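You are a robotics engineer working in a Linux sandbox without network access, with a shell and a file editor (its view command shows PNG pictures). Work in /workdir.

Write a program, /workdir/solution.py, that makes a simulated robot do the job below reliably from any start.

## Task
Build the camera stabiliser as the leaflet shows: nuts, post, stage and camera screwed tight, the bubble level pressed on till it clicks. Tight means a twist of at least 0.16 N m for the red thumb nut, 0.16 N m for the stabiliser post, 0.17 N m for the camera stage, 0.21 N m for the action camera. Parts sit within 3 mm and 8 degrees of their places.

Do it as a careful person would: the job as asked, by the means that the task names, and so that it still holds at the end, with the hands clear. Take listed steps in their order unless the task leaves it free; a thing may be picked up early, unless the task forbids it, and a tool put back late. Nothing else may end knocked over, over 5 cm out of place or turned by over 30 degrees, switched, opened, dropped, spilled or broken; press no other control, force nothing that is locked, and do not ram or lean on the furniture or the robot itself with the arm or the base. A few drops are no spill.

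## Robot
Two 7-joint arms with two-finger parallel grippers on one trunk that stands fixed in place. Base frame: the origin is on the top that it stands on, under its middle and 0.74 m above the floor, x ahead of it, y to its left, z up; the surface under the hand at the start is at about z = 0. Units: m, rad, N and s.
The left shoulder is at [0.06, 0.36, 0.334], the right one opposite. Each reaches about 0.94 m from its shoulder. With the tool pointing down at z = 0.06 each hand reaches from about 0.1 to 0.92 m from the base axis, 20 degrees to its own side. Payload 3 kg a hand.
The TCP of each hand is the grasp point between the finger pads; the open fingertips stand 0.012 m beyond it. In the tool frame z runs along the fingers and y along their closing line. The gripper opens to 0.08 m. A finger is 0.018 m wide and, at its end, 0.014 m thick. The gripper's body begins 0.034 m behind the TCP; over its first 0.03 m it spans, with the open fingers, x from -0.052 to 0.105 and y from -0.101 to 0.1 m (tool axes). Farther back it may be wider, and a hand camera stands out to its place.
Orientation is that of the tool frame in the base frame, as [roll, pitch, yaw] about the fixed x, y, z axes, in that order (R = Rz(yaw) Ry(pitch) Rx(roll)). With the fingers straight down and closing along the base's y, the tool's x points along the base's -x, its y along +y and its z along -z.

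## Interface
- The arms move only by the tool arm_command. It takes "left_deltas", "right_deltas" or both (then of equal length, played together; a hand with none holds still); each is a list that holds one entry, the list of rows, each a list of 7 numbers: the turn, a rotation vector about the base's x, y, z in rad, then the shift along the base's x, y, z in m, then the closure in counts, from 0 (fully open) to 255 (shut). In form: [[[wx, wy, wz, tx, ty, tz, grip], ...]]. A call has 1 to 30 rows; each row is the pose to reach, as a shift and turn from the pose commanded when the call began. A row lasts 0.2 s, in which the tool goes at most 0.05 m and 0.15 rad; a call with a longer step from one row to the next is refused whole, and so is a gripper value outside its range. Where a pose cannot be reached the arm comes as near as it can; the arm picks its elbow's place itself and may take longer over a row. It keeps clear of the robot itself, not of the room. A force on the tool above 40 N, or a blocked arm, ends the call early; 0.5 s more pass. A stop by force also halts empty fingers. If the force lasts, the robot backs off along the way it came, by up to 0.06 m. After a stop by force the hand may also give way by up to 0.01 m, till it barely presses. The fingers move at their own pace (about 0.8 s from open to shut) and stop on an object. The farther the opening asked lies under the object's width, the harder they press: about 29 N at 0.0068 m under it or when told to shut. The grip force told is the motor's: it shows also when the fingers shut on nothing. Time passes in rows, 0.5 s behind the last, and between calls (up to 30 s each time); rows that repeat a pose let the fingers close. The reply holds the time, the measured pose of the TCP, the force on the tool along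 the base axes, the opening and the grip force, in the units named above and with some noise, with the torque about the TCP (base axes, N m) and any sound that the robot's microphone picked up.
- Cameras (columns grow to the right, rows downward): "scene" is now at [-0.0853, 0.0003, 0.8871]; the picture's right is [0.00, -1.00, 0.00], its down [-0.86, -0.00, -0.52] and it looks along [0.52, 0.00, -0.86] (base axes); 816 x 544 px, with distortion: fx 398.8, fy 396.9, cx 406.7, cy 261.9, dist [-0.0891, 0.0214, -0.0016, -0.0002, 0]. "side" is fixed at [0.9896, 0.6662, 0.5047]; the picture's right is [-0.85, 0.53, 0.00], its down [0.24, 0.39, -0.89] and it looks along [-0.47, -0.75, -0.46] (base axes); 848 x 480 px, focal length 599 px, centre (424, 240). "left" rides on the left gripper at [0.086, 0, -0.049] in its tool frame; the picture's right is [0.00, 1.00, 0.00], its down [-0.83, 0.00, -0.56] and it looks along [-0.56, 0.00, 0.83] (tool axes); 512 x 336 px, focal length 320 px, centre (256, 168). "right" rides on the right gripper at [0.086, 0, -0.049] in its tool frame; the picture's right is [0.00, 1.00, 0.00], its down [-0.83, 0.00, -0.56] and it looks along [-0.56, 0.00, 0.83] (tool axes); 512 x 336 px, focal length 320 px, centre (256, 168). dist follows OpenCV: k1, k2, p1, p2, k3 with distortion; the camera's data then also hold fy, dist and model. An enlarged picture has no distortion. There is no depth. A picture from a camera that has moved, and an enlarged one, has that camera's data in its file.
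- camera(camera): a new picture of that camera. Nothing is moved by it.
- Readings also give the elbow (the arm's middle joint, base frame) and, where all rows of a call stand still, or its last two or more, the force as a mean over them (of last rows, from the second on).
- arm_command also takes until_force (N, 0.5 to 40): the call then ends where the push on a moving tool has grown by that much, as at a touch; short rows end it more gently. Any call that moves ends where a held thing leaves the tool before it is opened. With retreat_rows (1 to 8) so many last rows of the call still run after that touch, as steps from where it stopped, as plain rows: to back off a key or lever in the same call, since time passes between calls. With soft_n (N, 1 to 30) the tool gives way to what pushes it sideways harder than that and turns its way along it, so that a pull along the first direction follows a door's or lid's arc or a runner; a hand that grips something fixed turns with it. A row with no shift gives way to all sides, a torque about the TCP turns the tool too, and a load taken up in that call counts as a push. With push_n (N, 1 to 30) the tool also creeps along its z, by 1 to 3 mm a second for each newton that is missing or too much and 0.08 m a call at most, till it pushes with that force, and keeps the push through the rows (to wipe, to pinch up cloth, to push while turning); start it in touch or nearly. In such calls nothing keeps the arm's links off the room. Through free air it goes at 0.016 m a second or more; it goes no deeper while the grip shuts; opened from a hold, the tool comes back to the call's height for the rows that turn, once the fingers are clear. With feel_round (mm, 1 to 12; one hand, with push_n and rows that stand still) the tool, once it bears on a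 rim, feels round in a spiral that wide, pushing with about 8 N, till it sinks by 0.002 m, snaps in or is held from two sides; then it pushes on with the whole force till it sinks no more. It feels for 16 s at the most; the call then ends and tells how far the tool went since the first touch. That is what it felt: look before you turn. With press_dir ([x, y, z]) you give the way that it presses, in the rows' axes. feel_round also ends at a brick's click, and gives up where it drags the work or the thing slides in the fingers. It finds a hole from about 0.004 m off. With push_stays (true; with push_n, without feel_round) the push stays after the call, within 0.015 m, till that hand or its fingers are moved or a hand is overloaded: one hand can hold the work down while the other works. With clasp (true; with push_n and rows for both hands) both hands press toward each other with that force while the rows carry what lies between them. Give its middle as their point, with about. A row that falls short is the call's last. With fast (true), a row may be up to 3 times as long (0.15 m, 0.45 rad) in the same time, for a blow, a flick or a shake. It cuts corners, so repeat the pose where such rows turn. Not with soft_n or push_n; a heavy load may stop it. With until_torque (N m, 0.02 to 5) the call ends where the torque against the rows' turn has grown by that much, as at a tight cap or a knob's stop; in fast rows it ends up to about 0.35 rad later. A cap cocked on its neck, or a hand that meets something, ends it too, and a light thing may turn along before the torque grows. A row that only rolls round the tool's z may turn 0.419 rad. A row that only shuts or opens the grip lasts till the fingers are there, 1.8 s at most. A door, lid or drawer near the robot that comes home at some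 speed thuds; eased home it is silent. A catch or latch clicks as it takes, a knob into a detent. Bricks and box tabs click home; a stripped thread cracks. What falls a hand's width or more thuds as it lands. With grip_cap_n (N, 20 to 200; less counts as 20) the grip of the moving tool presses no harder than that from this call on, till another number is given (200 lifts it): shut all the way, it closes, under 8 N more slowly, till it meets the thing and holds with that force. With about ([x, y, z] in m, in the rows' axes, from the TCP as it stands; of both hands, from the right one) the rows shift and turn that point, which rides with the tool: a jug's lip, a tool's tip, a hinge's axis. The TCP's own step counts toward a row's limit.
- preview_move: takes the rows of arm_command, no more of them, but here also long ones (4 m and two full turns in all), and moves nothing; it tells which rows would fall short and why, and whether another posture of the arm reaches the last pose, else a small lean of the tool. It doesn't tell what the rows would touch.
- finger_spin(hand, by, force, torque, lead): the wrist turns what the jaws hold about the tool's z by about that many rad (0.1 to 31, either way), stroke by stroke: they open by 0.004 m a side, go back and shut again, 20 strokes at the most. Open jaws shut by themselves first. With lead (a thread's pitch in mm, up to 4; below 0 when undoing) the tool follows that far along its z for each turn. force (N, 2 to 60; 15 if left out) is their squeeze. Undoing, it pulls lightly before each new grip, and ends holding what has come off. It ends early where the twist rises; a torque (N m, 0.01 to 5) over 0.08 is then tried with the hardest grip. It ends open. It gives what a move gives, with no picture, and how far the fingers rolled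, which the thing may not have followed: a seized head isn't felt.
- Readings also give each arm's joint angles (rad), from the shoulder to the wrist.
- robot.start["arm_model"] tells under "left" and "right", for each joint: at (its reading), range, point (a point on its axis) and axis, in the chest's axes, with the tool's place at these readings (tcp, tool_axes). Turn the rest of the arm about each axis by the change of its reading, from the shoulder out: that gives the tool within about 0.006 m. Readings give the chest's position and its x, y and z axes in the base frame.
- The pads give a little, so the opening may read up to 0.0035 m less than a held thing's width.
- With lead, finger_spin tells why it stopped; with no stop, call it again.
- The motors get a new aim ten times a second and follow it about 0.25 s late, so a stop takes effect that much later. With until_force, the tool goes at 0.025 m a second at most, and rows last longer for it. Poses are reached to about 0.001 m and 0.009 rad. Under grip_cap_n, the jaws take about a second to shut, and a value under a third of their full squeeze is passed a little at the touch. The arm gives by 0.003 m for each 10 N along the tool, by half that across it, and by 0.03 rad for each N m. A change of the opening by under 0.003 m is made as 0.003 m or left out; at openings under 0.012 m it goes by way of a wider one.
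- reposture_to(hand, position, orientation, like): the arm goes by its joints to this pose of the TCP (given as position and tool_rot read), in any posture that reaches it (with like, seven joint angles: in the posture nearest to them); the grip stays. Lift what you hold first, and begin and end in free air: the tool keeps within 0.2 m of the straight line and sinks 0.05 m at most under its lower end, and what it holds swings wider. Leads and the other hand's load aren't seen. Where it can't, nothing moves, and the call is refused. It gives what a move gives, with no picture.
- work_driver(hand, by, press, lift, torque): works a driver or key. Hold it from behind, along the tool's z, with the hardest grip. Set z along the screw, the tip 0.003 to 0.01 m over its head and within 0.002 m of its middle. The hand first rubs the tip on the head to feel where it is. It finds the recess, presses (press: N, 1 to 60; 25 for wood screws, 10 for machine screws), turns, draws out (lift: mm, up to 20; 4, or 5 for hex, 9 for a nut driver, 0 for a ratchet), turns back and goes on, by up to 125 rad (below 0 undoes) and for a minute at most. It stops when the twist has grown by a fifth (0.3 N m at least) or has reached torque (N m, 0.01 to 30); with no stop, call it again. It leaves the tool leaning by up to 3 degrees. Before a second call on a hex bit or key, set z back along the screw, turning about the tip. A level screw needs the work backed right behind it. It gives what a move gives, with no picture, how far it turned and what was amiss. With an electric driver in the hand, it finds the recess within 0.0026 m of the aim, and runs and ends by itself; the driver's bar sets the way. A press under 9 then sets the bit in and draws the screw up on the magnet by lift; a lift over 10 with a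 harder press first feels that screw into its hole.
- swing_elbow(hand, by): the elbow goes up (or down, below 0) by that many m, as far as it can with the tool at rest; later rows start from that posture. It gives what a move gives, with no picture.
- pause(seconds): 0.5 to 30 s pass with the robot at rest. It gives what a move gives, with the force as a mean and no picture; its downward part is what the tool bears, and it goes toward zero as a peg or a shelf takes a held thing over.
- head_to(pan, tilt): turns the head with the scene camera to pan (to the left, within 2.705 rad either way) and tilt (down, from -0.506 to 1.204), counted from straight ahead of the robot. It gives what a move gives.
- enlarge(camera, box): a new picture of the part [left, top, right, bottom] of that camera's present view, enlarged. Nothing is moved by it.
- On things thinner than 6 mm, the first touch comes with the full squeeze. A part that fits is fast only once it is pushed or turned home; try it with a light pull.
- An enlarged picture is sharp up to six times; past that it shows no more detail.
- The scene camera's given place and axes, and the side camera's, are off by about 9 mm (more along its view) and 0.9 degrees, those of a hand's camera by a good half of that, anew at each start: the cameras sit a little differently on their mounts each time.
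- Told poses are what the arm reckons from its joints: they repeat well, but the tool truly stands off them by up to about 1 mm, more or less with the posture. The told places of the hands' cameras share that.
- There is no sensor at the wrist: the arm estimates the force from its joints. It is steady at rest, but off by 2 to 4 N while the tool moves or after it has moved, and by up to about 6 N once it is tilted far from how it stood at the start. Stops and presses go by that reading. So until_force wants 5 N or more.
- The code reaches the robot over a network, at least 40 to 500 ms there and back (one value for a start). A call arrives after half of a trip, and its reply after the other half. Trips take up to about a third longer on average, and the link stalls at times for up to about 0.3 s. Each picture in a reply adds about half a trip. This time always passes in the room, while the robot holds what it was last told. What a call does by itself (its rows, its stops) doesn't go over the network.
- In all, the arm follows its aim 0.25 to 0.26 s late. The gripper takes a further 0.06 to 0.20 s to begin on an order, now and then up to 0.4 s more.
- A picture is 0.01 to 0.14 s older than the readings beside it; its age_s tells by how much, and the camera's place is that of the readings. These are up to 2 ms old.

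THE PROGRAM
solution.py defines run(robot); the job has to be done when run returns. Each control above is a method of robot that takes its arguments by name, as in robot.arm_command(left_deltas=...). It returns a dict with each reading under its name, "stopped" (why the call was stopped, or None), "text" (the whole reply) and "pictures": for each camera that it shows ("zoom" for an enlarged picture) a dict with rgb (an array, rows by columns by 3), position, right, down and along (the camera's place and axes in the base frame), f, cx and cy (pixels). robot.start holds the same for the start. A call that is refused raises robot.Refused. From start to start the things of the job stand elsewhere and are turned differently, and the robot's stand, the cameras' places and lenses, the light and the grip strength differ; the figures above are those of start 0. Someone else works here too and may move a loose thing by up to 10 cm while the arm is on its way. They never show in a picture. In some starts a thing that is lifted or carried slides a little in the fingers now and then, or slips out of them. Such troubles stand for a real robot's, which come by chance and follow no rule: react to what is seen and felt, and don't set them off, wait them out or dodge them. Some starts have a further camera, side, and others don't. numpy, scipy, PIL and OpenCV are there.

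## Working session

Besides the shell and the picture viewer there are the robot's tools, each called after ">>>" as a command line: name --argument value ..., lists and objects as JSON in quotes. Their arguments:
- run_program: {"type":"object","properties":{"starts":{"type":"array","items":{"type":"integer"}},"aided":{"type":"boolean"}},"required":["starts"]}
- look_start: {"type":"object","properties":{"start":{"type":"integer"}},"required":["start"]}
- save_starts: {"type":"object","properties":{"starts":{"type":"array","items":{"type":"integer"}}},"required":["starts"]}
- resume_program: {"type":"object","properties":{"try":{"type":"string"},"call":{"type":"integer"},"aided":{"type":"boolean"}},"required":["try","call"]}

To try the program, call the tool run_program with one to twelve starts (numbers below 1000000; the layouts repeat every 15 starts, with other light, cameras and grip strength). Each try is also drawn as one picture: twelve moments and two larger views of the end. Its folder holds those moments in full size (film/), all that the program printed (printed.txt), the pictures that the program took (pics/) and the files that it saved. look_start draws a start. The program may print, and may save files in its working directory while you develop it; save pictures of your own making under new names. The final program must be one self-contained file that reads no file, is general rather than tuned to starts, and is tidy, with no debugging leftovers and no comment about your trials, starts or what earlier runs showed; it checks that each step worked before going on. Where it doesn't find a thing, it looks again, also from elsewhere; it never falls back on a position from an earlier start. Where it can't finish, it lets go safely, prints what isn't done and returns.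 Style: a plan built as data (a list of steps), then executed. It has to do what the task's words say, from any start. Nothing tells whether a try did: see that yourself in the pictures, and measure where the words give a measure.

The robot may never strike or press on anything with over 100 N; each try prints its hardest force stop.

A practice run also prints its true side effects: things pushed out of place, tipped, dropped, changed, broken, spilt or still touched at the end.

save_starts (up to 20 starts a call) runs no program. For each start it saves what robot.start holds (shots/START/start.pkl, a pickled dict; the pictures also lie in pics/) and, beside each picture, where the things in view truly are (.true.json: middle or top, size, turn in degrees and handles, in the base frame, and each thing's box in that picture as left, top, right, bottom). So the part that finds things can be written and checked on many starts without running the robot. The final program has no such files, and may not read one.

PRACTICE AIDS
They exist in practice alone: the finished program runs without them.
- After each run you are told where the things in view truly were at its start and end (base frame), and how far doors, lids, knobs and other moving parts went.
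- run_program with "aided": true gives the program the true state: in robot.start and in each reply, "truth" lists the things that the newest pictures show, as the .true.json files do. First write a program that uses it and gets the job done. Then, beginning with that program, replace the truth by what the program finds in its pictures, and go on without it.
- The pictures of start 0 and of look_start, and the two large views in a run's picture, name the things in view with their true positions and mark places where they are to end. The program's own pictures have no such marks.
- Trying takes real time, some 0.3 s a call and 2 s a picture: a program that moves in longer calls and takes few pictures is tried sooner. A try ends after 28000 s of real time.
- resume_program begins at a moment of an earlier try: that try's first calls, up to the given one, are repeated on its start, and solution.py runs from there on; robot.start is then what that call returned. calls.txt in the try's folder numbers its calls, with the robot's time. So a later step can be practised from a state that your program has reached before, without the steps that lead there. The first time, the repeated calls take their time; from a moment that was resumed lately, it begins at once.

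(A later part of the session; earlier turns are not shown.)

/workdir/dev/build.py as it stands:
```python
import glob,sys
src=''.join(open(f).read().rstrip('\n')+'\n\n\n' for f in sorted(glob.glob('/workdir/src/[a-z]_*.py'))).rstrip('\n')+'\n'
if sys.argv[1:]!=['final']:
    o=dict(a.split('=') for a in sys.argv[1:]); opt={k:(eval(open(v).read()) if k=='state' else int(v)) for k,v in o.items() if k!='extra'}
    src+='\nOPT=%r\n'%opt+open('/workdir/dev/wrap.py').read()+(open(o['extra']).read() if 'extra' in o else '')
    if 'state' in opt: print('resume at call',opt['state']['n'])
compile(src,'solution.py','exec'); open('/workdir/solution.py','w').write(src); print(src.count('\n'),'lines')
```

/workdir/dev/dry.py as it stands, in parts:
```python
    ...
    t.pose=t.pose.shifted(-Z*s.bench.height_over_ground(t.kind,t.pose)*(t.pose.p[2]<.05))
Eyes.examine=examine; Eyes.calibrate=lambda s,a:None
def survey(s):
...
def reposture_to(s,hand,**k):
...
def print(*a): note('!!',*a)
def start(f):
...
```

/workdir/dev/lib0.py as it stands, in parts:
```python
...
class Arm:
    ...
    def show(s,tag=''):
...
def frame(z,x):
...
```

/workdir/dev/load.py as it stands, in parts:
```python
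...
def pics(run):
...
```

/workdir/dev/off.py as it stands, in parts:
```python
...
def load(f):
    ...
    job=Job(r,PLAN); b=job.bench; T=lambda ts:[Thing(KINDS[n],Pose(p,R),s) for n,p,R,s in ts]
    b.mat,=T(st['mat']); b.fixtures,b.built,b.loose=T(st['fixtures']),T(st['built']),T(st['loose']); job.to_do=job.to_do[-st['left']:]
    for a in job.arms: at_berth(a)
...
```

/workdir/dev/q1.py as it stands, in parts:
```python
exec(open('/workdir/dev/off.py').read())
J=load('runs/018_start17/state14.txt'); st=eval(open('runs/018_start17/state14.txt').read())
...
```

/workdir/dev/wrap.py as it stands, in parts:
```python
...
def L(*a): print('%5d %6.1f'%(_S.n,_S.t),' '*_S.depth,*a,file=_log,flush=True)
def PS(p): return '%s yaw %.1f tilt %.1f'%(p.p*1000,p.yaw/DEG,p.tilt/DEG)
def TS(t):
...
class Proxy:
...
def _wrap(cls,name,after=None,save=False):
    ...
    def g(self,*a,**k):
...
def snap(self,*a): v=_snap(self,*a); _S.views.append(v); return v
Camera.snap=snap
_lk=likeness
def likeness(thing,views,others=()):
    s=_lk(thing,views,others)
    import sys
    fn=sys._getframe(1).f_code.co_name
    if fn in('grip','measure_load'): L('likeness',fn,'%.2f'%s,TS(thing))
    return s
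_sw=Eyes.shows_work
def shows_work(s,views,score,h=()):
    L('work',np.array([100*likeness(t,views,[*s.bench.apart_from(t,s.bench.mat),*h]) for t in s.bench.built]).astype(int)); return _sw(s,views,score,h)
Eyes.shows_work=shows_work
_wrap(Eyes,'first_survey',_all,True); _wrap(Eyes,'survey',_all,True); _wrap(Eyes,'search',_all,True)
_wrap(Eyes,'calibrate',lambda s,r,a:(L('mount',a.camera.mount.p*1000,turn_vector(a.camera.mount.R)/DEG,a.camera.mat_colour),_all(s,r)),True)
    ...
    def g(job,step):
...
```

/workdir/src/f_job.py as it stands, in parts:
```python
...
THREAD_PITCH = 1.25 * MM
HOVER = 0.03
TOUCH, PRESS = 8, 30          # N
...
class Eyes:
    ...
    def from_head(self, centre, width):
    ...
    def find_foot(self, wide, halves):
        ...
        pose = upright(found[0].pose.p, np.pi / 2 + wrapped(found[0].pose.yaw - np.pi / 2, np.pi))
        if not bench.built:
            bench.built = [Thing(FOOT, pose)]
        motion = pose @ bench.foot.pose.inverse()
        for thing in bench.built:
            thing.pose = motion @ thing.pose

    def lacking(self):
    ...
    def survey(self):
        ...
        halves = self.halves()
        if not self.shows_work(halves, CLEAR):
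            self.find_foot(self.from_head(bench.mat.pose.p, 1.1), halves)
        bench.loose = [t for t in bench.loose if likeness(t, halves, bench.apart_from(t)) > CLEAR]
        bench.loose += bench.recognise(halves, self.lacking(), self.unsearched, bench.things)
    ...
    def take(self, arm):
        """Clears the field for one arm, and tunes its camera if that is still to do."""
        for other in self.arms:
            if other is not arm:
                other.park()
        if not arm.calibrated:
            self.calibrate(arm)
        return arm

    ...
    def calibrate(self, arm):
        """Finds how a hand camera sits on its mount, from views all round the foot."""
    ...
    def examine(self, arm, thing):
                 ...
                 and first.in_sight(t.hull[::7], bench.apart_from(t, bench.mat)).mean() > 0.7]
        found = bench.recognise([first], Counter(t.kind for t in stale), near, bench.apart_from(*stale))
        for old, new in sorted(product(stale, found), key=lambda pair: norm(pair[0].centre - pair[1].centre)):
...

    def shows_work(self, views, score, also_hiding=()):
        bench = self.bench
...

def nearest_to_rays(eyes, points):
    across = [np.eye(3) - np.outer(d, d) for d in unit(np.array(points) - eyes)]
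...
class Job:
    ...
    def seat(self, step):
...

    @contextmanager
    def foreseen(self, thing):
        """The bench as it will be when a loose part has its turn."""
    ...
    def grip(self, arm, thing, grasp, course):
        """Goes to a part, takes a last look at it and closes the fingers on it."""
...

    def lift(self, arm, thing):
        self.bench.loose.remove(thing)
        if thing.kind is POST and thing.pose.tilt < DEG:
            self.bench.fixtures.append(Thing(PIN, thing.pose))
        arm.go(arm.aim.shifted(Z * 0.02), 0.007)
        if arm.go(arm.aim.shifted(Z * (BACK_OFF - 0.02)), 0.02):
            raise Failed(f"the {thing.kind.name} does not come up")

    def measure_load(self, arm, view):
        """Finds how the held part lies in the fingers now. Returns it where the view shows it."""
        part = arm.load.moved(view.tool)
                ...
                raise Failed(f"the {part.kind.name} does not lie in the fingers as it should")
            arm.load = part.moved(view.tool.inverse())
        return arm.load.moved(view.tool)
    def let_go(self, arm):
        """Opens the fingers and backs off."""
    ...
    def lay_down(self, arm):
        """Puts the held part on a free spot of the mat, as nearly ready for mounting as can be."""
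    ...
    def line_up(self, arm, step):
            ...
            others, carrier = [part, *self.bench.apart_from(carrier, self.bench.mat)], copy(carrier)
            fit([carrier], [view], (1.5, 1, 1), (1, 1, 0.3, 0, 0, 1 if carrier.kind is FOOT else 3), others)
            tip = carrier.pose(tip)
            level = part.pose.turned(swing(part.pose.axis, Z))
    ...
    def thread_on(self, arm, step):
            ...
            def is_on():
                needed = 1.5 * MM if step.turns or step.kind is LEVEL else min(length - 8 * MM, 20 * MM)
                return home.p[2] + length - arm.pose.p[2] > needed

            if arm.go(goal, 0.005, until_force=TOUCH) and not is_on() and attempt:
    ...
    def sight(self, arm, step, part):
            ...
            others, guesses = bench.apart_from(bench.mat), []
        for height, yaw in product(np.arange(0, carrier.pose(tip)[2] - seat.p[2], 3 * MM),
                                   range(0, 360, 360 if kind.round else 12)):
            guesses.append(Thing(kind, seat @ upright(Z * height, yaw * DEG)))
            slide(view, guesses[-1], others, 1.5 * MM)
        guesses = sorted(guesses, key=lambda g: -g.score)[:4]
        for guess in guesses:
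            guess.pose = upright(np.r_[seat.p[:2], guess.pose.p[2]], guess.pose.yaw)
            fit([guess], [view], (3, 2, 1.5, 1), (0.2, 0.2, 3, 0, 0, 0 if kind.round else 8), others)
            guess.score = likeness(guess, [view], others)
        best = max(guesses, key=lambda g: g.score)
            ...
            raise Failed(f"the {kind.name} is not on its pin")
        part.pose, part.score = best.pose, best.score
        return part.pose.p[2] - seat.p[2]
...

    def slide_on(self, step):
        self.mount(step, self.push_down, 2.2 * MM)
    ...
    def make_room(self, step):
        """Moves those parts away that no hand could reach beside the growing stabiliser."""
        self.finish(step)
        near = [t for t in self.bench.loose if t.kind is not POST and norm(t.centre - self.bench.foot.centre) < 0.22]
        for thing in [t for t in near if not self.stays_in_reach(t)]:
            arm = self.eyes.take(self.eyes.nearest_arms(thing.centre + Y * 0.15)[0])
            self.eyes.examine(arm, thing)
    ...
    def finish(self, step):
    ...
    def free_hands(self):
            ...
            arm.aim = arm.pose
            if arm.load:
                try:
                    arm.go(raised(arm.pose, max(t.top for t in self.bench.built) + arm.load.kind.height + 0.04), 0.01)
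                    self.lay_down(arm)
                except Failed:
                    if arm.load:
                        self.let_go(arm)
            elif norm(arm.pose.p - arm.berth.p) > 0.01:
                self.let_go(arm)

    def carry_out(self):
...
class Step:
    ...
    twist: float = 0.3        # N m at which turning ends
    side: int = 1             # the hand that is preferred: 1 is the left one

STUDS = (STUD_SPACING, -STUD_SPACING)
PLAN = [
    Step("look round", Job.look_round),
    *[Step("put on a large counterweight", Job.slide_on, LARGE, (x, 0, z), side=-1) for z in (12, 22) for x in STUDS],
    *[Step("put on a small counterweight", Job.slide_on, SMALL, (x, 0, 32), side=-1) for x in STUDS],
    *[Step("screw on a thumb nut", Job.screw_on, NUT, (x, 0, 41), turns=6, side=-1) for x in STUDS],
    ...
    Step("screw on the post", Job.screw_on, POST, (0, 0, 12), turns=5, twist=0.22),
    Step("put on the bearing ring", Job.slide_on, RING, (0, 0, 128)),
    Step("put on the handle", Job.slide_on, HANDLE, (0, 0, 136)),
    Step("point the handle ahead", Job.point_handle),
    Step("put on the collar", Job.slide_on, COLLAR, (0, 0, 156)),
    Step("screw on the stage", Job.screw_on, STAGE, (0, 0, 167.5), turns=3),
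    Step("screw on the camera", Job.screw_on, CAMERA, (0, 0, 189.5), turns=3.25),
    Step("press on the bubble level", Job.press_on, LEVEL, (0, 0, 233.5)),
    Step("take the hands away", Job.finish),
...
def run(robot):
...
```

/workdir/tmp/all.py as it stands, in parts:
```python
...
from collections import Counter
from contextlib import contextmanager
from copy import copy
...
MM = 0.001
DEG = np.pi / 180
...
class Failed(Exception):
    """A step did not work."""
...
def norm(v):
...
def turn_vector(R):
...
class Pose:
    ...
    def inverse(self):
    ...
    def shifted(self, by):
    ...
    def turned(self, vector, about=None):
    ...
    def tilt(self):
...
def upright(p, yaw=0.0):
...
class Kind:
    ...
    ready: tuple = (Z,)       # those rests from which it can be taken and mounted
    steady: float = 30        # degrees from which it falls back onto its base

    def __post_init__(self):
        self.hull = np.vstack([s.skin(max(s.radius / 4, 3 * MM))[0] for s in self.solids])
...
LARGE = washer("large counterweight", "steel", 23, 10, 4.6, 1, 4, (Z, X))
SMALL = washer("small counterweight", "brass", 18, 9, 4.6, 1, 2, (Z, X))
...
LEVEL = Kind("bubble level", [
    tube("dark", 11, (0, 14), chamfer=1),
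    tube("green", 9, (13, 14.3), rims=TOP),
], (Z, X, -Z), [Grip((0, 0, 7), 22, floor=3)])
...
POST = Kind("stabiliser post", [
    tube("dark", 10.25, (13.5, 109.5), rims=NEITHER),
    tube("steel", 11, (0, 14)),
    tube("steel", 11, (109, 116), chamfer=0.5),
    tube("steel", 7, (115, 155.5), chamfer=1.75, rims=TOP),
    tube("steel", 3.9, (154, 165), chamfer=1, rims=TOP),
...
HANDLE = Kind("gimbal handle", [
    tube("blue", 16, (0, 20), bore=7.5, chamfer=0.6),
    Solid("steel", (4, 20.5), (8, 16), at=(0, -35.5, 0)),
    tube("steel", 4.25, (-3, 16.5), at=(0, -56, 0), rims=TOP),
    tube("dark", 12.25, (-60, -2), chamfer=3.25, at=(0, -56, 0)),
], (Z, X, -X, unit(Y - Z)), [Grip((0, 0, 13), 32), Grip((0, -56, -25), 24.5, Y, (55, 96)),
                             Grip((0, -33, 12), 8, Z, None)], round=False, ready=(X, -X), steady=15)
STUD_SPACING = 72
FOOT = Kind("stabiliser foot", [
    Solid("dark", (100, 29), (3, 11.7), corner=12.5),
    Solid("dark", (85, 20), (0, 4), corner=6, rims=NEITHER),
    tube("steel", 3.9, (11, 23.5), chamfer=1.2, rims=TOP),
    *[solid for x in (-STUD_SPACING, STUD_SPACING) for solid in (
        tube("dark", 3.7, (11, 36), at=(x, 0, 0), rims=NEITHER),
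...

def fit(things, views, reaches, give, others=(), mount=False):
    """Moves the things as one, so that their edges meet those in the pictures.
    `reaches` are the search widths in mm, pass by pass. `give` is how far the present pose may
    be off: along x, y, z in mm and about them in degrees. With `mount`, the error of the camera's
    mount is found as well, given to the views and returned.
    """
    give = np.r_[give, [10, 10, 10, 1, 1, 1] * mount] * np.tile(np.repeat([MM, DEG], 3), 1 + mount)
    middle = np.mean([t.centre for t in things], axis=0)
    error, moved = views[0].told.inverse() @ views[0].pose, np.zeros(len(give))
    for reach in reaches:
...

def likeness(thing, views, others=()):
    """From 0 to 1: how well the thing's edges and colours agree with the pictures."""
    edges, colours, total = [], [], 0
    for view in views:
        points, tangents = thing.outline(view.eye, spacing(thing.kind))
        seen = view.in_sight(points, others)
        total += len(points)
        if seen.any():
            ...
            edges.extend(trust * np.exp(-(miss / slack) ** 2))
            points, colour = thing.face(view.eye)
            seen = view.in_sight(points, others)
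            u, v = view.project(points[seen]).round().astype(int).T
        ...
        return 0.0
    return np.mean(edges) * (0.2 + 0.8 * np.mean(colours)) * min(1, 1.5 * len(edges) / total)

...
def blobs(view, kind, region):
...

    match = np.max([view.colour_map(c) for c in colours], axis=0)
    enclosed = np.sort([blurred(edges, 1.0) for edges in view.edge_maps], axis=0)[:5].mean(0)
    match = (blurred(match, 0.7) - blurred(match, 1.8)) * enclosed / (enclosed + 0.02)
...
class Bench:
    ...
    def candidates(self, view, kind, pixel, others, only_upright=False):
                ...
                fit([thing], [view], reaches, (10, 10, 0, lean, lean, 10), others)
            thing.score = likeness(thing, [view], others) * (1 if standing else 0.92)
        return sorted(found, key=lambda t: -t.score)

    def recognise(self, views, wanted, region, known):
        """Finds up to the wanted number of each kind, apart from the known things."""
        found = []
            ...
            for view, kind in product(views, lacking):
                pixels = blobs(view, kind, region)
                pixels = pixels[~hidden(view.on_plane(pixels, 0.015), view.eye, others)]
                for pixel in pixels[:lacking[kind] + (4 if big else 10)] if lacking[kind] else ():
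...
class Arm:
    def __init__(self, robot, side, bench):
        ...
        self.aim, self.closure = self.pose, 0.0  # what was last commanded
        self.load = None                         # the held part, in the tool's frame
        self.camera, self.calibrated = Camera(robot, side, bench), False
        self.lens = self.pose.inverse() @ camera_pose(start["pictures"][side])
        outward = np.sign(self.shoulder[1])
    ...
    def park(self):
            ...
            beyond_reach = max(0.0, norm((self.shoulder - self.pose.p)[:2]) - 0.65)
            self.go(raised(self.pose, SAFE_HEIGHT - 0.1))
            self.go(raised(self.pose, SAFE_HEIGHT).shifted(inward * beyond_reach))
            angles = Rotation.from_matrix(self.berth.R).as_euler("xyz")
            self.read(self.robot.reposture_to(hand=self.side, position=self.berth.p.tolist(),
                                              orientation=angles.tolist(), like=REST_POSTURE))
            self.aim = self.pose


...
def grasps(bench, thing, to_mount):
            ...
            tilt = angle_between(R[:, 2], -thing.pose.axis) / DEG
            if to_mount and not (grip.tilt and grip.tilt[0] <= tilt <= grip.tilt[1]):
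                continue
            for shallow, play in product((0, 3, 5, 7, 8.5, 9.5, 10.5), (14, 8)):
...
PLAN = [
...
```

```bash
cd /workdir; cp -r src tmp/src_0545; python - <<'E'
import sys,re; sys.path.insert(0,'/workdir/dev'); from ed import ed
ed('a_geometry','from contextlib import contextmanager','from contextlib import contextmanager, suppress')
ed('b_parts','''    steady: float = 30        # degrees from which it falls back onto its base
''','''    steady: float = 30        # degrees from which it falls back onto its base
    droop: float = 0          # degrees by which its weight tips it on its pin
''',
'round=False, ready=(X, -X), steady=15)','round=False, ready=(X, -X), steady=15, droop=3.5)')
ed('c_vision',
'def fit(things, views, reaches, give, others=(), mount=False):','def fit(things, views, reaches, give, others=(), mount=False, about=None):',
'''    be off: along x, y, z in mm and about them in degrees. With `mount`, the error of the camera's
    mount is found as well, given to the views and returned.''','''    be off: along x, y, z in mm and round them in degrees, about the middle or a given point. With
    `mount`, the error of the camera's mount is found as well, given to the views and returned.''',
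'    middle = np.mean([t.centre for t in things], axis=0)\n','    middle = np.mean([t.centre for t in things], axis=0) if about is None else about\n',
'''def likeness(thing, views, others=()):
    """From 0 to 1: how well the thing's edges and colours agree with the pictures."""
    edges, colours, total = [], [], 0
    for view in views:
        points, tangents = thing.outline(view.eye, spacing(thing.kind))
        seen = view.in_sight(points, others)
''','''def likeness(things, views, others=(), enough=np.inf):
    """From 0 to 1: how well the things' edges and colours agree with the pictures.

    It is lowered if most of their outline is out of sight, unless `enough` points of it show.
    """
    edges, colours, total = [], [], 0
    for view, thing in product(views, things):
        hiding = [t for t in (*things, *others) if t is not thing]
        points, tangents = thing.outline(view.eye, spacing(thing.kind))
        seen = view.in_sight(points, hiding)
''',
'''            points, colour = thing.face(view.eye)
            seen = view.in_sight(points, others)''','''            points, colour = thing.face(view.eye)
            seen = view.in_sight(points, hiding)''',
'min(1, 1.5 * len(edges) / total)','min(1, len(edges) / min(total / 1.5, enough))',
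'thing.score = likeness(thing, [view], others)','thing.score = likeness([thing], [view], others)',
'''    match = np.max([view.colour_map(c) for c in colours], axis=0)
''','''    ground = cv2.medianBlur(view.tones.clip(0, 255).astype("u1"), 2 * min(int(3 * size), 100) + 1)
    stands_out = (norm(view.tones - ground) / 20).clip(0.2, 1)
    match = np.max([view.colour_map(c) for c in colours], axis=0) * stands_out
''',
'''    def recognise(self, views, wanted, region, known):
        """Finds up to the wanted number of each kind, apart from the known things."""''','''    def recognise(self, views, wanted, region, known, expected=()):
        """Finds up to the wanted number of each kind, apart from the known things."""''',
'''                pixels = blobs(view, kind, region)
''','''                hints = [view.project(t.pose(kind.solids[0].pose.p)) for t in expected if t.kind is kind]
                pixels = np.vstack([*hints, blobs(view, kind, region)])
''',
'''    @contextmanager
    def without(''','''    def move_work(self, pose):
        """Puts the foot there, with all that is built on it."""
        motion = pose @ self.foot.pose.inverse()
        for thing in self.built:
            thing.pose = motion @ thing.pose

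    @contextmanager
    def without(''')
ed('d_arm',
'''        self.load = None                         # the held part, in the tool's frame
''','''        self.load = None                         # the held part, in the tool's frame
        self.illusion = Pose()                   # how the camera's last small errors displace that part
''',
'''            self.go(raised(self.pose, SAFE_HEIGHT - 0.1))
            self.go(raised(self.pose, SAFE_HEIGHT).shifted(inward * beyond_reach))
            angles = Rotation.from_matrix(self.berth.R).as_euler("xyz")
            self.read(self.robot.reposture_to(hand=self.side, position=self.berth.p.tolist(),
                                              orientation=angles.tolist(), like=REST_POSTURE))
            self.aim = self.pose
''','''            over = raised(self.pose, SAFE_HEIGHT - 0.1)
            self.follow(line(self.pose, over) + line(over, raised(over, SAFE_HEIGHT).shifted(inward * beyond_reach)))
            angles = Rotation.from_matrix(self.berth.R).as_euler("xyz")
            try:
                self.read(self.robot.reposture_to(hand=self.side, position=self.berth.p.tolist(),
                                                  orientation=angles.tolist(), like=REST_POSTURE))
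            except self.robot.Refused:
                self.run(Course(self).travel(self.berth))
            self.aim = self.pose
''')
s=open('/workdir/src/f_job.py').read()
s=re.sub(r'likeness\((t|foot|guess|best|seen|part), ',r'likeness([\1], ',s); open('/workdir/src/f_job.py','w').write(s)
ed('f_job','HOVER = 0.03','HOVER = 0.045',
'''        if not bench.built:
            bench.built = [Thing(FOOT, pose)]
        motion = pose @ bench.foot.pose.inverse()
        for thing in bench.built:
            thing.pose = motion @ thing.pose
''','''        bench.built = bench.built or [Thing(FOOT, pose)]
        bench.move_work(pose)
''',
'''        if not self.shows_work(halves, CLEAR):
            self.find_foot(self.from_head(bench.mat.pose.p, 1.1), halves)
''','''        if self.seek_work(halves, (0,))[0] < CLEAR:
            self.find_foot(self.from_head(bench.mat.pose.p, 1.1), halves)
''',
'''        """Clears the field for one arm, and tunes its camera if that is still to do."""''','''        """Clears the field for one arm."""''',
'''                other.park()
        if not arm.calibrated:
            self.calibrate(arm)
''','''                other.park()
''',
'near, bench.apart_from(*stale))','near, bench.apart_from(*stale), stale)')
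s=open('/workdir/src/f_job.py').read()
a=s.index('    def shows_work('); b=s.index('def nearest_to_rays')
s=s[:a]+'''    def seek_work(self, views, yaws, also_hiding=()):
        """The likeness and the foot's pose of the work's best fit, begun from these turns. The handle swings freely."""
        bench, found = self.bench, []
        rigid = [t for t in bench.built if t.kind is not HANDLE]
        others = [*bench.apart_from(bench.mat, *rigid), *also_hiding]
        for yaw in yaws:
            work = [t.moved(Pose().turned(Z * yaw * DEG, bench.foot.pose.p)) for t in rigid]
            fit(work, views, (8, 5, 3, 2, 1) if found else (4, 3, 2, 1), (4, 4, 0, 0, 0, 2), others)
            found.append((likeness(work, views, others, enough=60) * (0.85 if found else 1), work[0].pose))
            if found[-1][0] > CLEAR:
                break
        return max(found, key=lambda f: f[0])

    def follow_work(self, view, also_hiding=()):
        """Follows the work, which stands loose on the mat and may be dragged round."""
        score, pose = self.seek_work([view], (0, 0, -4, 4, -8, 8, -14, 14), also_hiding)
        if score < PLAUSIBLE:
            raise Failed("the work is not where it was")
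        self.bench.move_work(pose)


'''+s[b:]
open('/workdir/src/f_job.py','w').write(s)
ed('f_job',
'''    def lift(self, arm, thing):
        self.bench.loose.remove(thing)
''','''    def lift(self, arm, thing):
        """Lifts the gripped part, after a picture of it at its known place for later ones to be compared with."""
        self.bench.loose.remove(thing)
        known, arm.illusion = arm.load, Pose()
        self.measure_load(arm, arm.snap(known.moved(arm.pose).hull))
        lean, shift = turn_vector(arm.load.pose.R @ known.pose.R.T), arm.load.centre - known.centre
        arm.illusion = Pose().turned(lean * Y, known.centre).shifted(shift * (X + Z))
        arm.load = arm.load.moved(arm.illusion.inverse())
''',
'''        """Finds how the held part lies in the fingers now. Returns it where the view shows it."""''','''        """Finds how the held part lies in the fingers now, and returns it in the base frame."""''',
'arm.load = part.moved(view.tool.inverse())','arm.load = part.moved((view.tool @ arm.illusion).inverse())',
'''            fit([carrier], [view], (1.5, 1, 1), (1, 1, 0.3, 0, 0, 1 if carrier.kind is FOOT else 3), others)
''','''            lean = 0.3 * (carrier.kind is POST)
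            fit([carrier], [view], (2, 1.5, 1, 1), (1.5, 1.5, 0.1, lean, lean, 2), others, about=carrier.pose(tip))
''',
'''                needed = 1.5 * MM if step.turns or step.kind is LEVEL else min(length - 8 * MM, 20 * MM)
                return home.p[2] + length - arm.pose.p[2] > needed
''','''                return home.p[2] + length - arm.pose.p[2] > step.entry * MM
''',
'''        for height, yaw in product(np.arange(0, carrier.pose(tip)[2] - seat.p[2], 3 * MM),
                                   range(0, 360, 360 if kind.round else 12)):
            guesses.append(Thing(kind, seat @ upright(Z * height, yaw * DEG)))
            slide(view, guesses[-1], others, 1.5 * MM)
        guesses = sorted(guesses, key=lambda g: -g.score)[:4]
        for guess in guesses:
            guess.pose = upright(np.r_[seat.p[:2], guess.pose.p[2]], guess.pose.yaw)
            fit([guess], [view], (3, 2, 1.5, 1), (0.2, 0.2, 3, 0, 0, 0 if kind.round else 8), others)
''','''        hanging = Pose().turned(X * kind.droop * DEG, kind.solids[0].pose.p)
        for height, yaw in product(np.arange(0, carrier.pose(tip)[2] - seat.p[2], 3 * MM),
                                   range(0, 360, 360 if kind.round else 10)):
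            pose = seat @ upright(Z * height, yaw * DEG) @ hanging
            guesses.append(Thing(kind, pose))
            slide(view, guesses[-1], others, 1.5 * MM)
            guesses[-1].pose = pose
        guesses = sorted(guesses, key=lambda g: -g.score)[:4]
        for guess in guesses:
            fit([guess], [view], (4, 3, 2, 1.5, 1), (0.2, 0.2, 3, 0, 0, 0 if kind.round else 8), others, about=seat.p)
''',
'part.pose, part.score = best.pose, best.score','part.pose, part.score = best.pose @ hanging.inverse(), best.score',
'''    def slide_on(self, step):''','''    def tune_cameras(self, step):
        for arm in self.arms[::-1]:
            if not arm.calibrated:
                self.eyes.calibrate(self.eyes.take(arm))

    def slide_on(self, step):''',
'''    side: int = 1 ''','''    entry: float = 3.5        # mm that it slips over its pin at the least, if it is in line
    side: int = 1 ''',
'''    Step("look round", Job.look_round),
''','''    Step("look round", Job.look_round),
    Step("tune the hand cameras", Job.tune_cameras),
''',
'''    *[Step("put on a large counterweight", Job.slide_on, LARGE, (x, 0, z), side=-1) for z in (12, 22) for x in STUDS],
    *[Step("put on a small counterweight", Job.slide_on, SMALL, (x, 0, 32), side=-1) for x in STUDS],''',
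'''    *[Step("put on a large counterweight", Job.slide_on, LARGE, (x, 0, z), entry=6, side=-1)
      for z in (12, 22) for x in STUDS],
    *[Step("put on a small counterweight", Job.slide_on, SMALL, (x, 0, 32), entry=6, side=-1) for x in STUDS],''',
'RING, (0, 0, 128))','RING, (0, 0, 128), entry=16)','HANDLE, (0, 0, 136))','HANDLE, (0, 0, 136), entry=16)','COLLAR, (0, 0, 156))','COLLAR, (0, 0, 156), entry=16)',
'(0, 0, 189.5), turns=3.25)','(0, 0, 189.5), turns=3.25, entry=1.2)','LEVEL, (0, 0, 233.5))','LEVEL, (0, 0, 233.5), entry=1.2)',
'''            if arm.load:
                try:
                    arm.go(raised(arm.pose, max(t.top for t in self.bench.built) + arm.load.kind.height + 0.04), 0.01)
                    self.lay_down(arm)
                except Failed:
                    if arm.load:
                        self.let_go(arm)
            elif norm(arm.pose.p - arm.berth.p) > 0.01:
                self.let_go(arm)
''','''            with suppress(Failed, self.robot.Refused):
                if arm.load:
                    arm.go(raised(arm.pose, max(t.top for t in self.bench.built) + arm.load.kind.height + 0.04), 0.01)
                    self.lay_down(arm)
                    continue
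            with suppress(Failed, self.robot.Refused):
                if arm.load:
                    arm.go(Pose(arm.pose.p * (1, 1, 0), arm.pose.R), 0.01, until_force=TOUCH)
            with suppress(self.robot.Refused):
                if norm(arm.pose.p - arm.berth.p) > 0.01:
                    self.let_go(arm)
''',
'''            else:
                self.finish(step)
                return
''','''            else:
                with suppress(Failed, self.robot.Refused):
                    self.finish(step)
                return
''')
ed('e_grasps','''            if to_mount and not (grip.tilt and grip.tilt[0] <= tilt <= grip.tilt[1]):
''','''            camera_above = R[:, 0] @ thing.pose.axis > -0.1
            if to_mount and not (grip.tilt and grip.tilt[0] <= tilt <= grip.tilt[1] and camera_above):
''')
s=open('dev/wrap.py').read()
a=s.index('_lk=likeness'); b=s.index("_wrap(Eyes,'first_survey'")
s=s[:a]+'''_lk=likeness
def likeness(things,views,others=(),**k):
    s=_lk(things,views,others,**k)
    import sys
    fn=sys._getframe(1).f_code.co_name
    if fn in('grip','measure_load'): L('likeness',fn,'%.2f'%s,TS(things[0]))
    if fn=='seek_work': L('work %.2f'%s,PS(things[0].pose))
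    return s
_wrap(Job,'lift',lambda s,r,a,t:L('illusion',(a.illusion(a.load.centre)-a.load.centre)*1000,turn_vector(a.illusion.R)/DEG,'known',PS(a.load.pose)),True)
'''+s[b:]
open('dev/wrap.py','w').write(s)
E
python dev/q1.py; grep -n "likeness(" src/*.py
```

```text
713 [[260.0, 156.0], [199.0, 98.0], [299.0, 82.0], [53.0, 127.0]]
   [563.006 308.924  17.5  ] 0.63 [563.006 308.924  17.5  ] 0.63
   [520.809 284.371  17.5  ] 0.09 [528.586 292.051  25.17 ] 0.32
   [520.245 329.343  17.5  ] 0.11 [515.54  328.448  24.946] 0.18
   [540.002 192.877  17.5  ] 0.12 [540.002 192.877  17.5  ] 0.12
[(array([0.563, 0.309, 0.018]), np.float64(0.6308791617250606))]
757 [[258.0, 154.0], [196.0, 95.0], [53.0, 131.0], [297.0, 82.0]]
   [562.824 308.573  17.5  ] 0.62 [562.824 308.573  17.5  ] 0.62
   [520.644 284.075  17.5  ] 0.1 [521.487 292.048  25.289] 0.3
   [540.236 193.398  17.5  ] 0.1 [540.236 193.398  17.5  ] 0.1
   [515.46  328.961  17.5  ] 0.1 [511.959 339.658  25.116] 0.16
[(array([0.563, 0.309, 0.018]), np.float64(0.6191260397469884))]
768 [[257.0, 153.0], [196.0, 98.0], [50.0, 128.0], [296.0, 79.0]]
   [562.692 308.467  17.5  ] 0.62 [562.692 308.467  17.5  ] 0.62
   [520.301 283.802  17.5  ] 0.1 [528.379 291.819  25.212] 0.39
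   [540.04  193.892  17.5  ] 0.1 [540.04  193.892  17.5  ] 0.1
   [520.182 328.928  17.5  ] 0.13 [515.431 327.972  24.934] 0.19
[(array([0.563, 0.308, 0.018]), np.float64(0.6222002099008312))]
src/c_vision.py:186:def likeness(things, views, others=(), enough=np.inf):
src/c_vision.py:363:            thing.score = likeness([thing], [view], others) * (1 if standing else 0.92)
src/f_job.py:81:        bench.loose = [t for t in bench.loose if likeness([t], halves, bench.apart_from(t)) > CLEAR]
src/f_job.py:156:        if len(views) < 5 or min(likeness([foot], [v], others) for v in views) < PLAUSIBLE:
src/f_job.py:195:            guess.score = likeness([guess], views, others)
src/f_job.py:197:        if min(likeness([best], [view], others) for view in views) < PLAUSIBLE:
src/f_job.py:215:            found.append((likeness(work, views, others, enough=60) * (0.85 if found else 1), work[0].pose))
src/f_job.py:281:        if view.in_sight(seen.hull, others).mean() > 0.5 and likeness([seen], [view], others) < PLAUSIBLE:
src/f_job.py:312:            if likeness([part], [view]) < PLAUSIBLE * 0.6:
src/f_job.py:493:            guess.score = likeness([guess], [view], others)
```

```bash
cd /workdir; ls shots/2 shots/2/pics; python - <<'E'
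import json
d=json.load(open('/workdir/shots/2/pics/000_scene.true.json')); print(str(d)[:600])
E
ls runs/013_start17/pics | head -12
```

```text
shots/2:
pics
start.pkl

shots/2/pics:
000_left.json
000_left.png
000_left.true.json
000_right.json
000_right.png
000_right.true.json
000_scene.json
000_scene.png
000_scene.true.json
000_side.json
000_side.png
000_side.true.json
{'time_s': 0.0, 'things': [{'name': 'large counterweight', 'centre': [0.59, -0.055, 0.017], 'size': [0.046, 0.044, 0.01], 'yaw': -90.0, 'tilt': 0, 'foot_top_z': [0.012, 0.022], 'box': [421, 186, 440, 202]}, {'name': 'large counterweight', 'centre': [0.472, -0.225, 0.017], 'size': [0.046, 0.044, 0.01], 'yaw': 42.0, 'tilt': 0, 'foot_top_z': [0.012, 0.022], 'box': [493, 226, 514, 244]}, {'name': 'small counterweight', 'centre': [0.304, -0.273, 0.005], 'size': [0.036, 0.034, 0.009], 'yaw': 148.0, 'tilt': 0, 'foot_top_z': [0.0, 0.009], 'box': [522, 294, 540, 310]}, {'name': 'large counterweight', '
000_left.json
000_left.png
000_right.json
000_right.png
000_scene.json
000_scene.png
000_side.json
000_side.png
005_scene.json
005_scene.png
006_zoom.json
006_zoom.png
```

```bash
cd /workdir; sed -i 's/^Eyes.examine=examine; Eyes.calibrate=lambda s,a:None/Eyes.examine=examine; Eyes.calibrate=lambda s,a:None/' dev/dry.py; sed -i "s/job.to_do=job.to_do\[-st\['left'\]:\]/job.to_do=job.to_do[-st['left']:]/" dev/off.py; python dev/dry.py runs/018_start17/state01.txt runs/018_start25/state01.txt
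```

```text
018_start17 l:hand@294,262/t91 lean20 m10 [handle yaw -165 tool [ 0.2 -0.9 -0.3]] l:hand@472,-2/t0 lean0 m10 -> 564,310/t0 l:came@562,177/t90 lean60 m18 -> 598,292/t0 -> 565,309/t0 | left 0 elbow 0.50 0.37 cpu 33
018_start25 -> 383,-156/t0 l:hand@572,165/t90 lean30 m18 [handle yaw -165 tool [ 0.2 -0.8 -0.5]] l:hand@471,-2/t0 lean0 m10 -> 550,203/t0 l:came@607,305/t91 lean61 m18 -> 569,184/t0 | left 0 elbow 0.48 0.40 cpu 34
```

```bash
cd /workdir; cat > dev/survey.py <<'E'
exec(open('/workdir/dev/load.py').read())
class Replay:
    class Refused(Exception): pass
    def __init__(s,run):
        s.P=pics(run); s.start=pickle.load(open('/workdir/shots/0/start.pkl','rb'))
        k=max(i for i,d in enumerate(s.P[:8]) if 'scene' in d['file']); s.P=s.P[k:]
    def pic(s): d=s.P.pop(0); return {**d,'rgb':cv2.imread(d['file'])[...,::-1]}
    def head_to(s,**k): pass
    def camera(s,camera): return {'pictures':{camera:s.pic()}}
    def enlarge(s,**k): return {'pictures':{'zoom':s.pic()}}
Arm.park=lambda s:None
for run in sys.argv[1:]:
    lay=int(run.split('start')[-1])%15
    T={(t['name'],tuple(t['centre'])):t for f in glob.glob('/workdir/shots/%d/pics/*.true.json'%lay) for t in json.load(open(f))['things']}.values()
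    J=Job(Replay(run),PLAN); t0=time.time(); J.eyes.first_survey(); bad=[]; sc=[]
    for t in J.bench.loose:
        e=min([norm(t.centre-u['centre']) for u in T if u['name']==t.kind.name]+[9]); sc.append(t.score)
        if e>.012: bad.append('%s@%d,%d s%.2f e%d'%(t.kind.name,*t.centre[:2]*1000,t.score,e*1000))
    print(run,'n',len(J.bench.loose),'min %.2f'%min(sc),'lack',[k.name for k in J.eyes.lacking()],bad,'%.0fs'%(time.time()-t0),flush=True)
E
python dev/survey.py runs/013_start{15,16,17,18,19,20} runs/018_start{15,17} > tmp/a.txt & python dev/survey.py runs/013_start{21,22,23,24,25,26} runs/018_start{25,28} > tmp/b.txt; wait; cat tmp/a.txt tmp/b.txt; python dev/build.py stop=3
```

```text
runs/013_start15 n 15 min 0.44 lack [] [] 17s
runs/013_start16 n 15 min 0.29 lack [] [] 15s
runs/013_start17 n 15 min 0.40 lack [] [] 16s
runs/013_start18 n 15 min 0.30 lack [] ['action camera@520,253 s0.52 e12', 'stabiliser post@422,208 s0.46 e15', 'bearing ring@651,169 s0.84 e14', 'red thumb nut@648,-122 s0.78 e15', 'red thumb nut@363,-315 s0.72 e13', 'camera stage@400,117 s0.66 e12', 'small counterweight@540,-383 s0.65 e15', 'bubble level@581,28 s0.58 e13', 'small counterweight@371,-120 s0.57 e12', 'large counterweight@431,-93 s0.52 e12', 'large counterweight@655,-269 s0.51 e16', 'large counterweight@463,-391 s0.41 e14'] 12s
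runs/013_start19 n 15 min 0.41 lack [] ['action camera@542,170 s0.66 e14', 'stabiliser post@420,208 s0.55 e13', 'gimbal handle@316,250 s0.53 e13', 'bearing ring@388,333 s0.78 e14', 'camera stage@419,106 s0.69 e13', 'small counterweight@479,-306 s0.66 e12', 'red thumb nut@648,-353 s0.65 e13', 'large counterweight@656,-176 s0.53 e13', 'bubble level@647,23 s0.53 e14', 'large counterweight@473,-222 s0.51 e12', 'top collar@345,54 s0.50 e13'] 16s
runs/013_start20 n 15 min 0.32 lack [] ['action camera@336,304 s0.32 e16', 'bearing ring@549,315 s0.83 e14', 'red thumb nut@582,-287 s0.75 e19', 'red thumb nut@534,-358 s0.70 e19', 'small counterweight@402,-157 s0.61 e14', 'camera stage@471,212 s0.60 e13', 'top collar@584,46 s0.57 e16', 'small counterweight@429,-95 s0.56 e14', 'large counterweight@358,-63 s0.52 e13', 'large counterweight@390,-218 s0.51 e15', 'large counterweight@638,-211 s0.51 e19', 'large counterweight@586,-122 s0.51 e17', 'bubble level@627,381 s0.58 e16'] 17s
runs/018_start15 n 15 min 0.45 lack [] [] 17s
runs/018_start17 n 15 min 0.38 lack [] [] 17s
runs/013_start21 n 15 min 0.18 lack [] ['gimbal handle@561,84 s0.48 e12', 'red thumb nut@567,-195 s0.76 e12', 'small counterweight@632,-163 s0.66 e12', 'bubble level@666,-13 s0.60 e12', 'top collar@640,-64 s0.55 e12', 'large counterweight@649,-246 s0.47 e12', 'camera stage@432,340 s0.18 e288'] 16s
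runs/013_start22 n 15 min 0.45 lack [] ['action camera@577,299 s0.64 e22', 'stabiliser post@426,314 s0.51 e22', 'gimbal handle@307,302 s0.50 e21', 'bearing ring@636,207 s0.85 e22', 'red thumb nut@437,-26 s0.77 e19', 'small counterweight@628,91 s0.68 e21', 'bubble level@657,462 s0.61 e26', 'camera stage@477,392 s0.61 e24', 'top collar@678,414 s0.61 e26', 'large counterweight@589,-129 s0.51 e18', 'large counterweight@435,-165 s0.50 e18', 'small counterweight@340,47 s0.48 e18', 'large counterweight@580,-277 s0.45 e17', 'red thumb nut@473,-248 s0.59 e18', 'large counterweight@358,-249 s0.45 e18'] 13s
runs/013_start23 n 15 min 0.40 lack [] [] 16s
runs/013_start24 n 15 min 0.34 lack [] ['bearing ring@654,210 s0.84 e12', 'bubble level@671,421 s0.59 e14'] 14s
runs/013_start25 n 15 min 0.37 lack [] ['action camera@611,310 s0.62 e13'] 14s
runs/013_start26 n 15 min 0.45 lack [] [] 11s
runs/018_start25 n 15 min 0.44 lack [] [] 14s
runs/018_start28 n 15 min 0.38 lack [] ['action camera@530,167 s0.66 e17', 'stabiliser post@400,113 s0.58 e16', 'gimbal handle@341,227 s0.38 e16', 'bearing ring@656,-216 s0.82 e15', 'red thumb nut@467,-214 s0.78 e14', 'red thumb nut@380,-465 s0.70 e13', 'small counterweight@641,-495 s0.69 e14', 'camera stage@348,26 s0.67 e15', 'small counterweight@415,-138 s0.63 e15', 'large counterweight@467,-378 s0.58 e14', 'large counterweight@606,-137 s0.55 e15', 'large counterweight@398,-382 s0.52 e13', 'large counterweight@561,-229 s0.52 e15', 'bubble level@403,-50 s0.50 e15', 'top collar@665,107 s0.67 e17'] 13s
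1983 lines
```

>>> run_program --starts '[17]' --aided true

```text
start 17: the program ran to its end; ended at 113 s after 61 calls; force stops 0; side effects: none; picture: runs/019_start17/film.png
truly, at the start (base frame, m): large counterweight middle [0.59, -0.055, 0.017], turned -90.0 degrees; large counterweight middle [0.472, -0.225, 0.017], turned 42.0 degrees; small counterweight middle [0.303, -0.273, 0.005], turned 148.0 degrees; large counterweight middle [0.402, -0.356, 0.015], turned -125.0 degrees; large counterweight middle [0.567, -0.416, 0.005], turned -33.0 degrees; small counterweight middle [0.611, -0.164, 0.017], turned -88.0 degrees; bearing ring middle [0.521, 0.341, 0.016], turned -10.0 degrees; gimbal handle middle [0.293, 0.26, 0.014], turned 146.0 degrees; top collar middle [0.62, 0.031, 0.018], turned 68.0 degrees; red thumb nut middle [0.632, -0.372, 0.007], turned -25.0 degrees; red thumb nut middle [0.452, -0.132, 0.019], turned -91.0 degrees; stabiliser post middle [0.41, 0.2, 0.095], turned 90.0 degrees; camera stage middle [0.382, 0.078, 0.026], turned 119.0 degrees; action camera middle [0.56, 0.176, 0.032], turned -178.0 degrees; bubble level middle [0.402, 0.012, 0.019], turned 0.0 degrees; stabiliser foot middle [0.495, 0.0, 0.039], turned 90.0 degrees
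truly, at the end (base frame, m): large counterweight middle [0.495, 0.072, 0.029], turned -135.0 degrees; large counterweight middle [0.472, -0.225, 0.017], turned 42.0 degrees; small counterweight middle [0.303, -0.273, 0.005], turned 148.0 degrees; large counterweight middle [0.402, -0.356, 0.015], turned -125.0 degrees; large counterweight middle [0.567, -0.416, 0.005], turned -33.0 degrees; small counterweight middle [0.611, -0.164, 0.017], turned -88.0 degrees; bearing ring middle [0.521, 0.341, 0.016], turned -10.0 degrees; gimbal handle middle [0.293, 0.26, 0.014], turned 146.0 degrees; top collar middle [0.62, 0.031, 0.018], turned 68.0 degrees; red thumb nut middle [0.632, -0.372, 0.007], turned -25.0 degrees; red thumb nut middle [0.452, -0.132, 0.019], turned -91.0 degrees; stabiliser post middle [0.41, 0.2, 0.095], turned 90.0 degrees; camera stage middle [0.382, 0.078, 0.026], turned 119.0 degrees; action camera middle [0.56, 0.176, 0.032], turned -178.0 degrees; bubble level middle [0.402, 0.012, 0.019], turned 0.0 degrees; stabiliser foot middle [0.495, 0.0, 0.039], turned 90.0 degrees
left 17 t 112.5 wall 137
```

```bash
cd /workdir; sed -n '/STEP 2/,$p' runs/019_start17/log.txt | cut -c1-200 | grep -v "^.\{13\} *\. "; python dev/build.py wall=6000 calls=1300
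```

```text
   41   80.4  === STEP 2 put on a large counterweight wall 94
   41   80.4  > fetch 
   41   80.4   > examine right large counterweight
   45   90.8    large counterweight [590.2 -55.1  12. ] yaw 1.1 tilt 0.0 s0.57 | err [ 0.2 -0.1  0. ] true yaw -90.0 tilt 0
   45   90.8   > grip right large counterweight  
   47   93.8    likeness grip 0.56 large counterweight [590.4 -54.7  12.2] yaw 1.1 tilt 0.0 s0.57 | err [0.4 0.3 0.2] true yaw -90.0 tilt 0
   50   99.3    grasp [590.2 -55.1  25.5] yaw -118.9 tilt 180.0 gap 60 margin 18 cost 0.26 load [ 0.5  0.  13.2] yaw -120.2 tilt 179.9
   50   99.3   > lift right large counterweight
   51   99.3    likeness measure_load 0.39 large counterweight [588.9 -55.2  13.4] yaw 1.1 tilt 0.1 s0.57 | err [-0.1 -0.2  1.4] true yaw -89.0 tilt 0
   53  102.1    illusion [ 1.7  0.  -1.5] [ 0. -0.  0.] known [ 0.5  0.4 13.2] yaw -120.2 tilt 179.9
   54  104.3  > thread_on right 
   54  104.3   > line_up right 
   55  104.3    likeness measure_load 0.66 large counterweight [494.8  72.  112. ] yaw -44.9 tilt 0.4 s0.57 | err [-0.2  0.   1. ] true yaw -135.0 tilt 0
   55  104.3    work 0.80 [495.    0.1  12. ] yaw 89.9 tilt 0.0
   55  104.3    tip [495.1  72.1  65.8] home [495.6  71.8  37.3] yaw -165.1 tilt 179.8 load [ 0.4  0.4 13.3] yaw -120.2 tilt 179.8 foot [495.    0.1  12. ] yaw 89.9 tilt 0.0
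   59  111.0  > sight right  large counterweight
   61  112.5   work 0.80 [495.5   0.5  12. ] yaw 89.8 tilt 0.0
   61  112.5   height 0.0 large counterweight [495.6  72.5  24. ] yaw 89.8 tilt 0.0 s0.43 | err [0.6 0.5 0. ] true yaw -135.0 tilt 0 foot stabiliser foot [495.5   0.5  12. ] yaw 89.8 tilt 0.0 s0.00 | 
   61  112.5  END left 17
1983 lines
```

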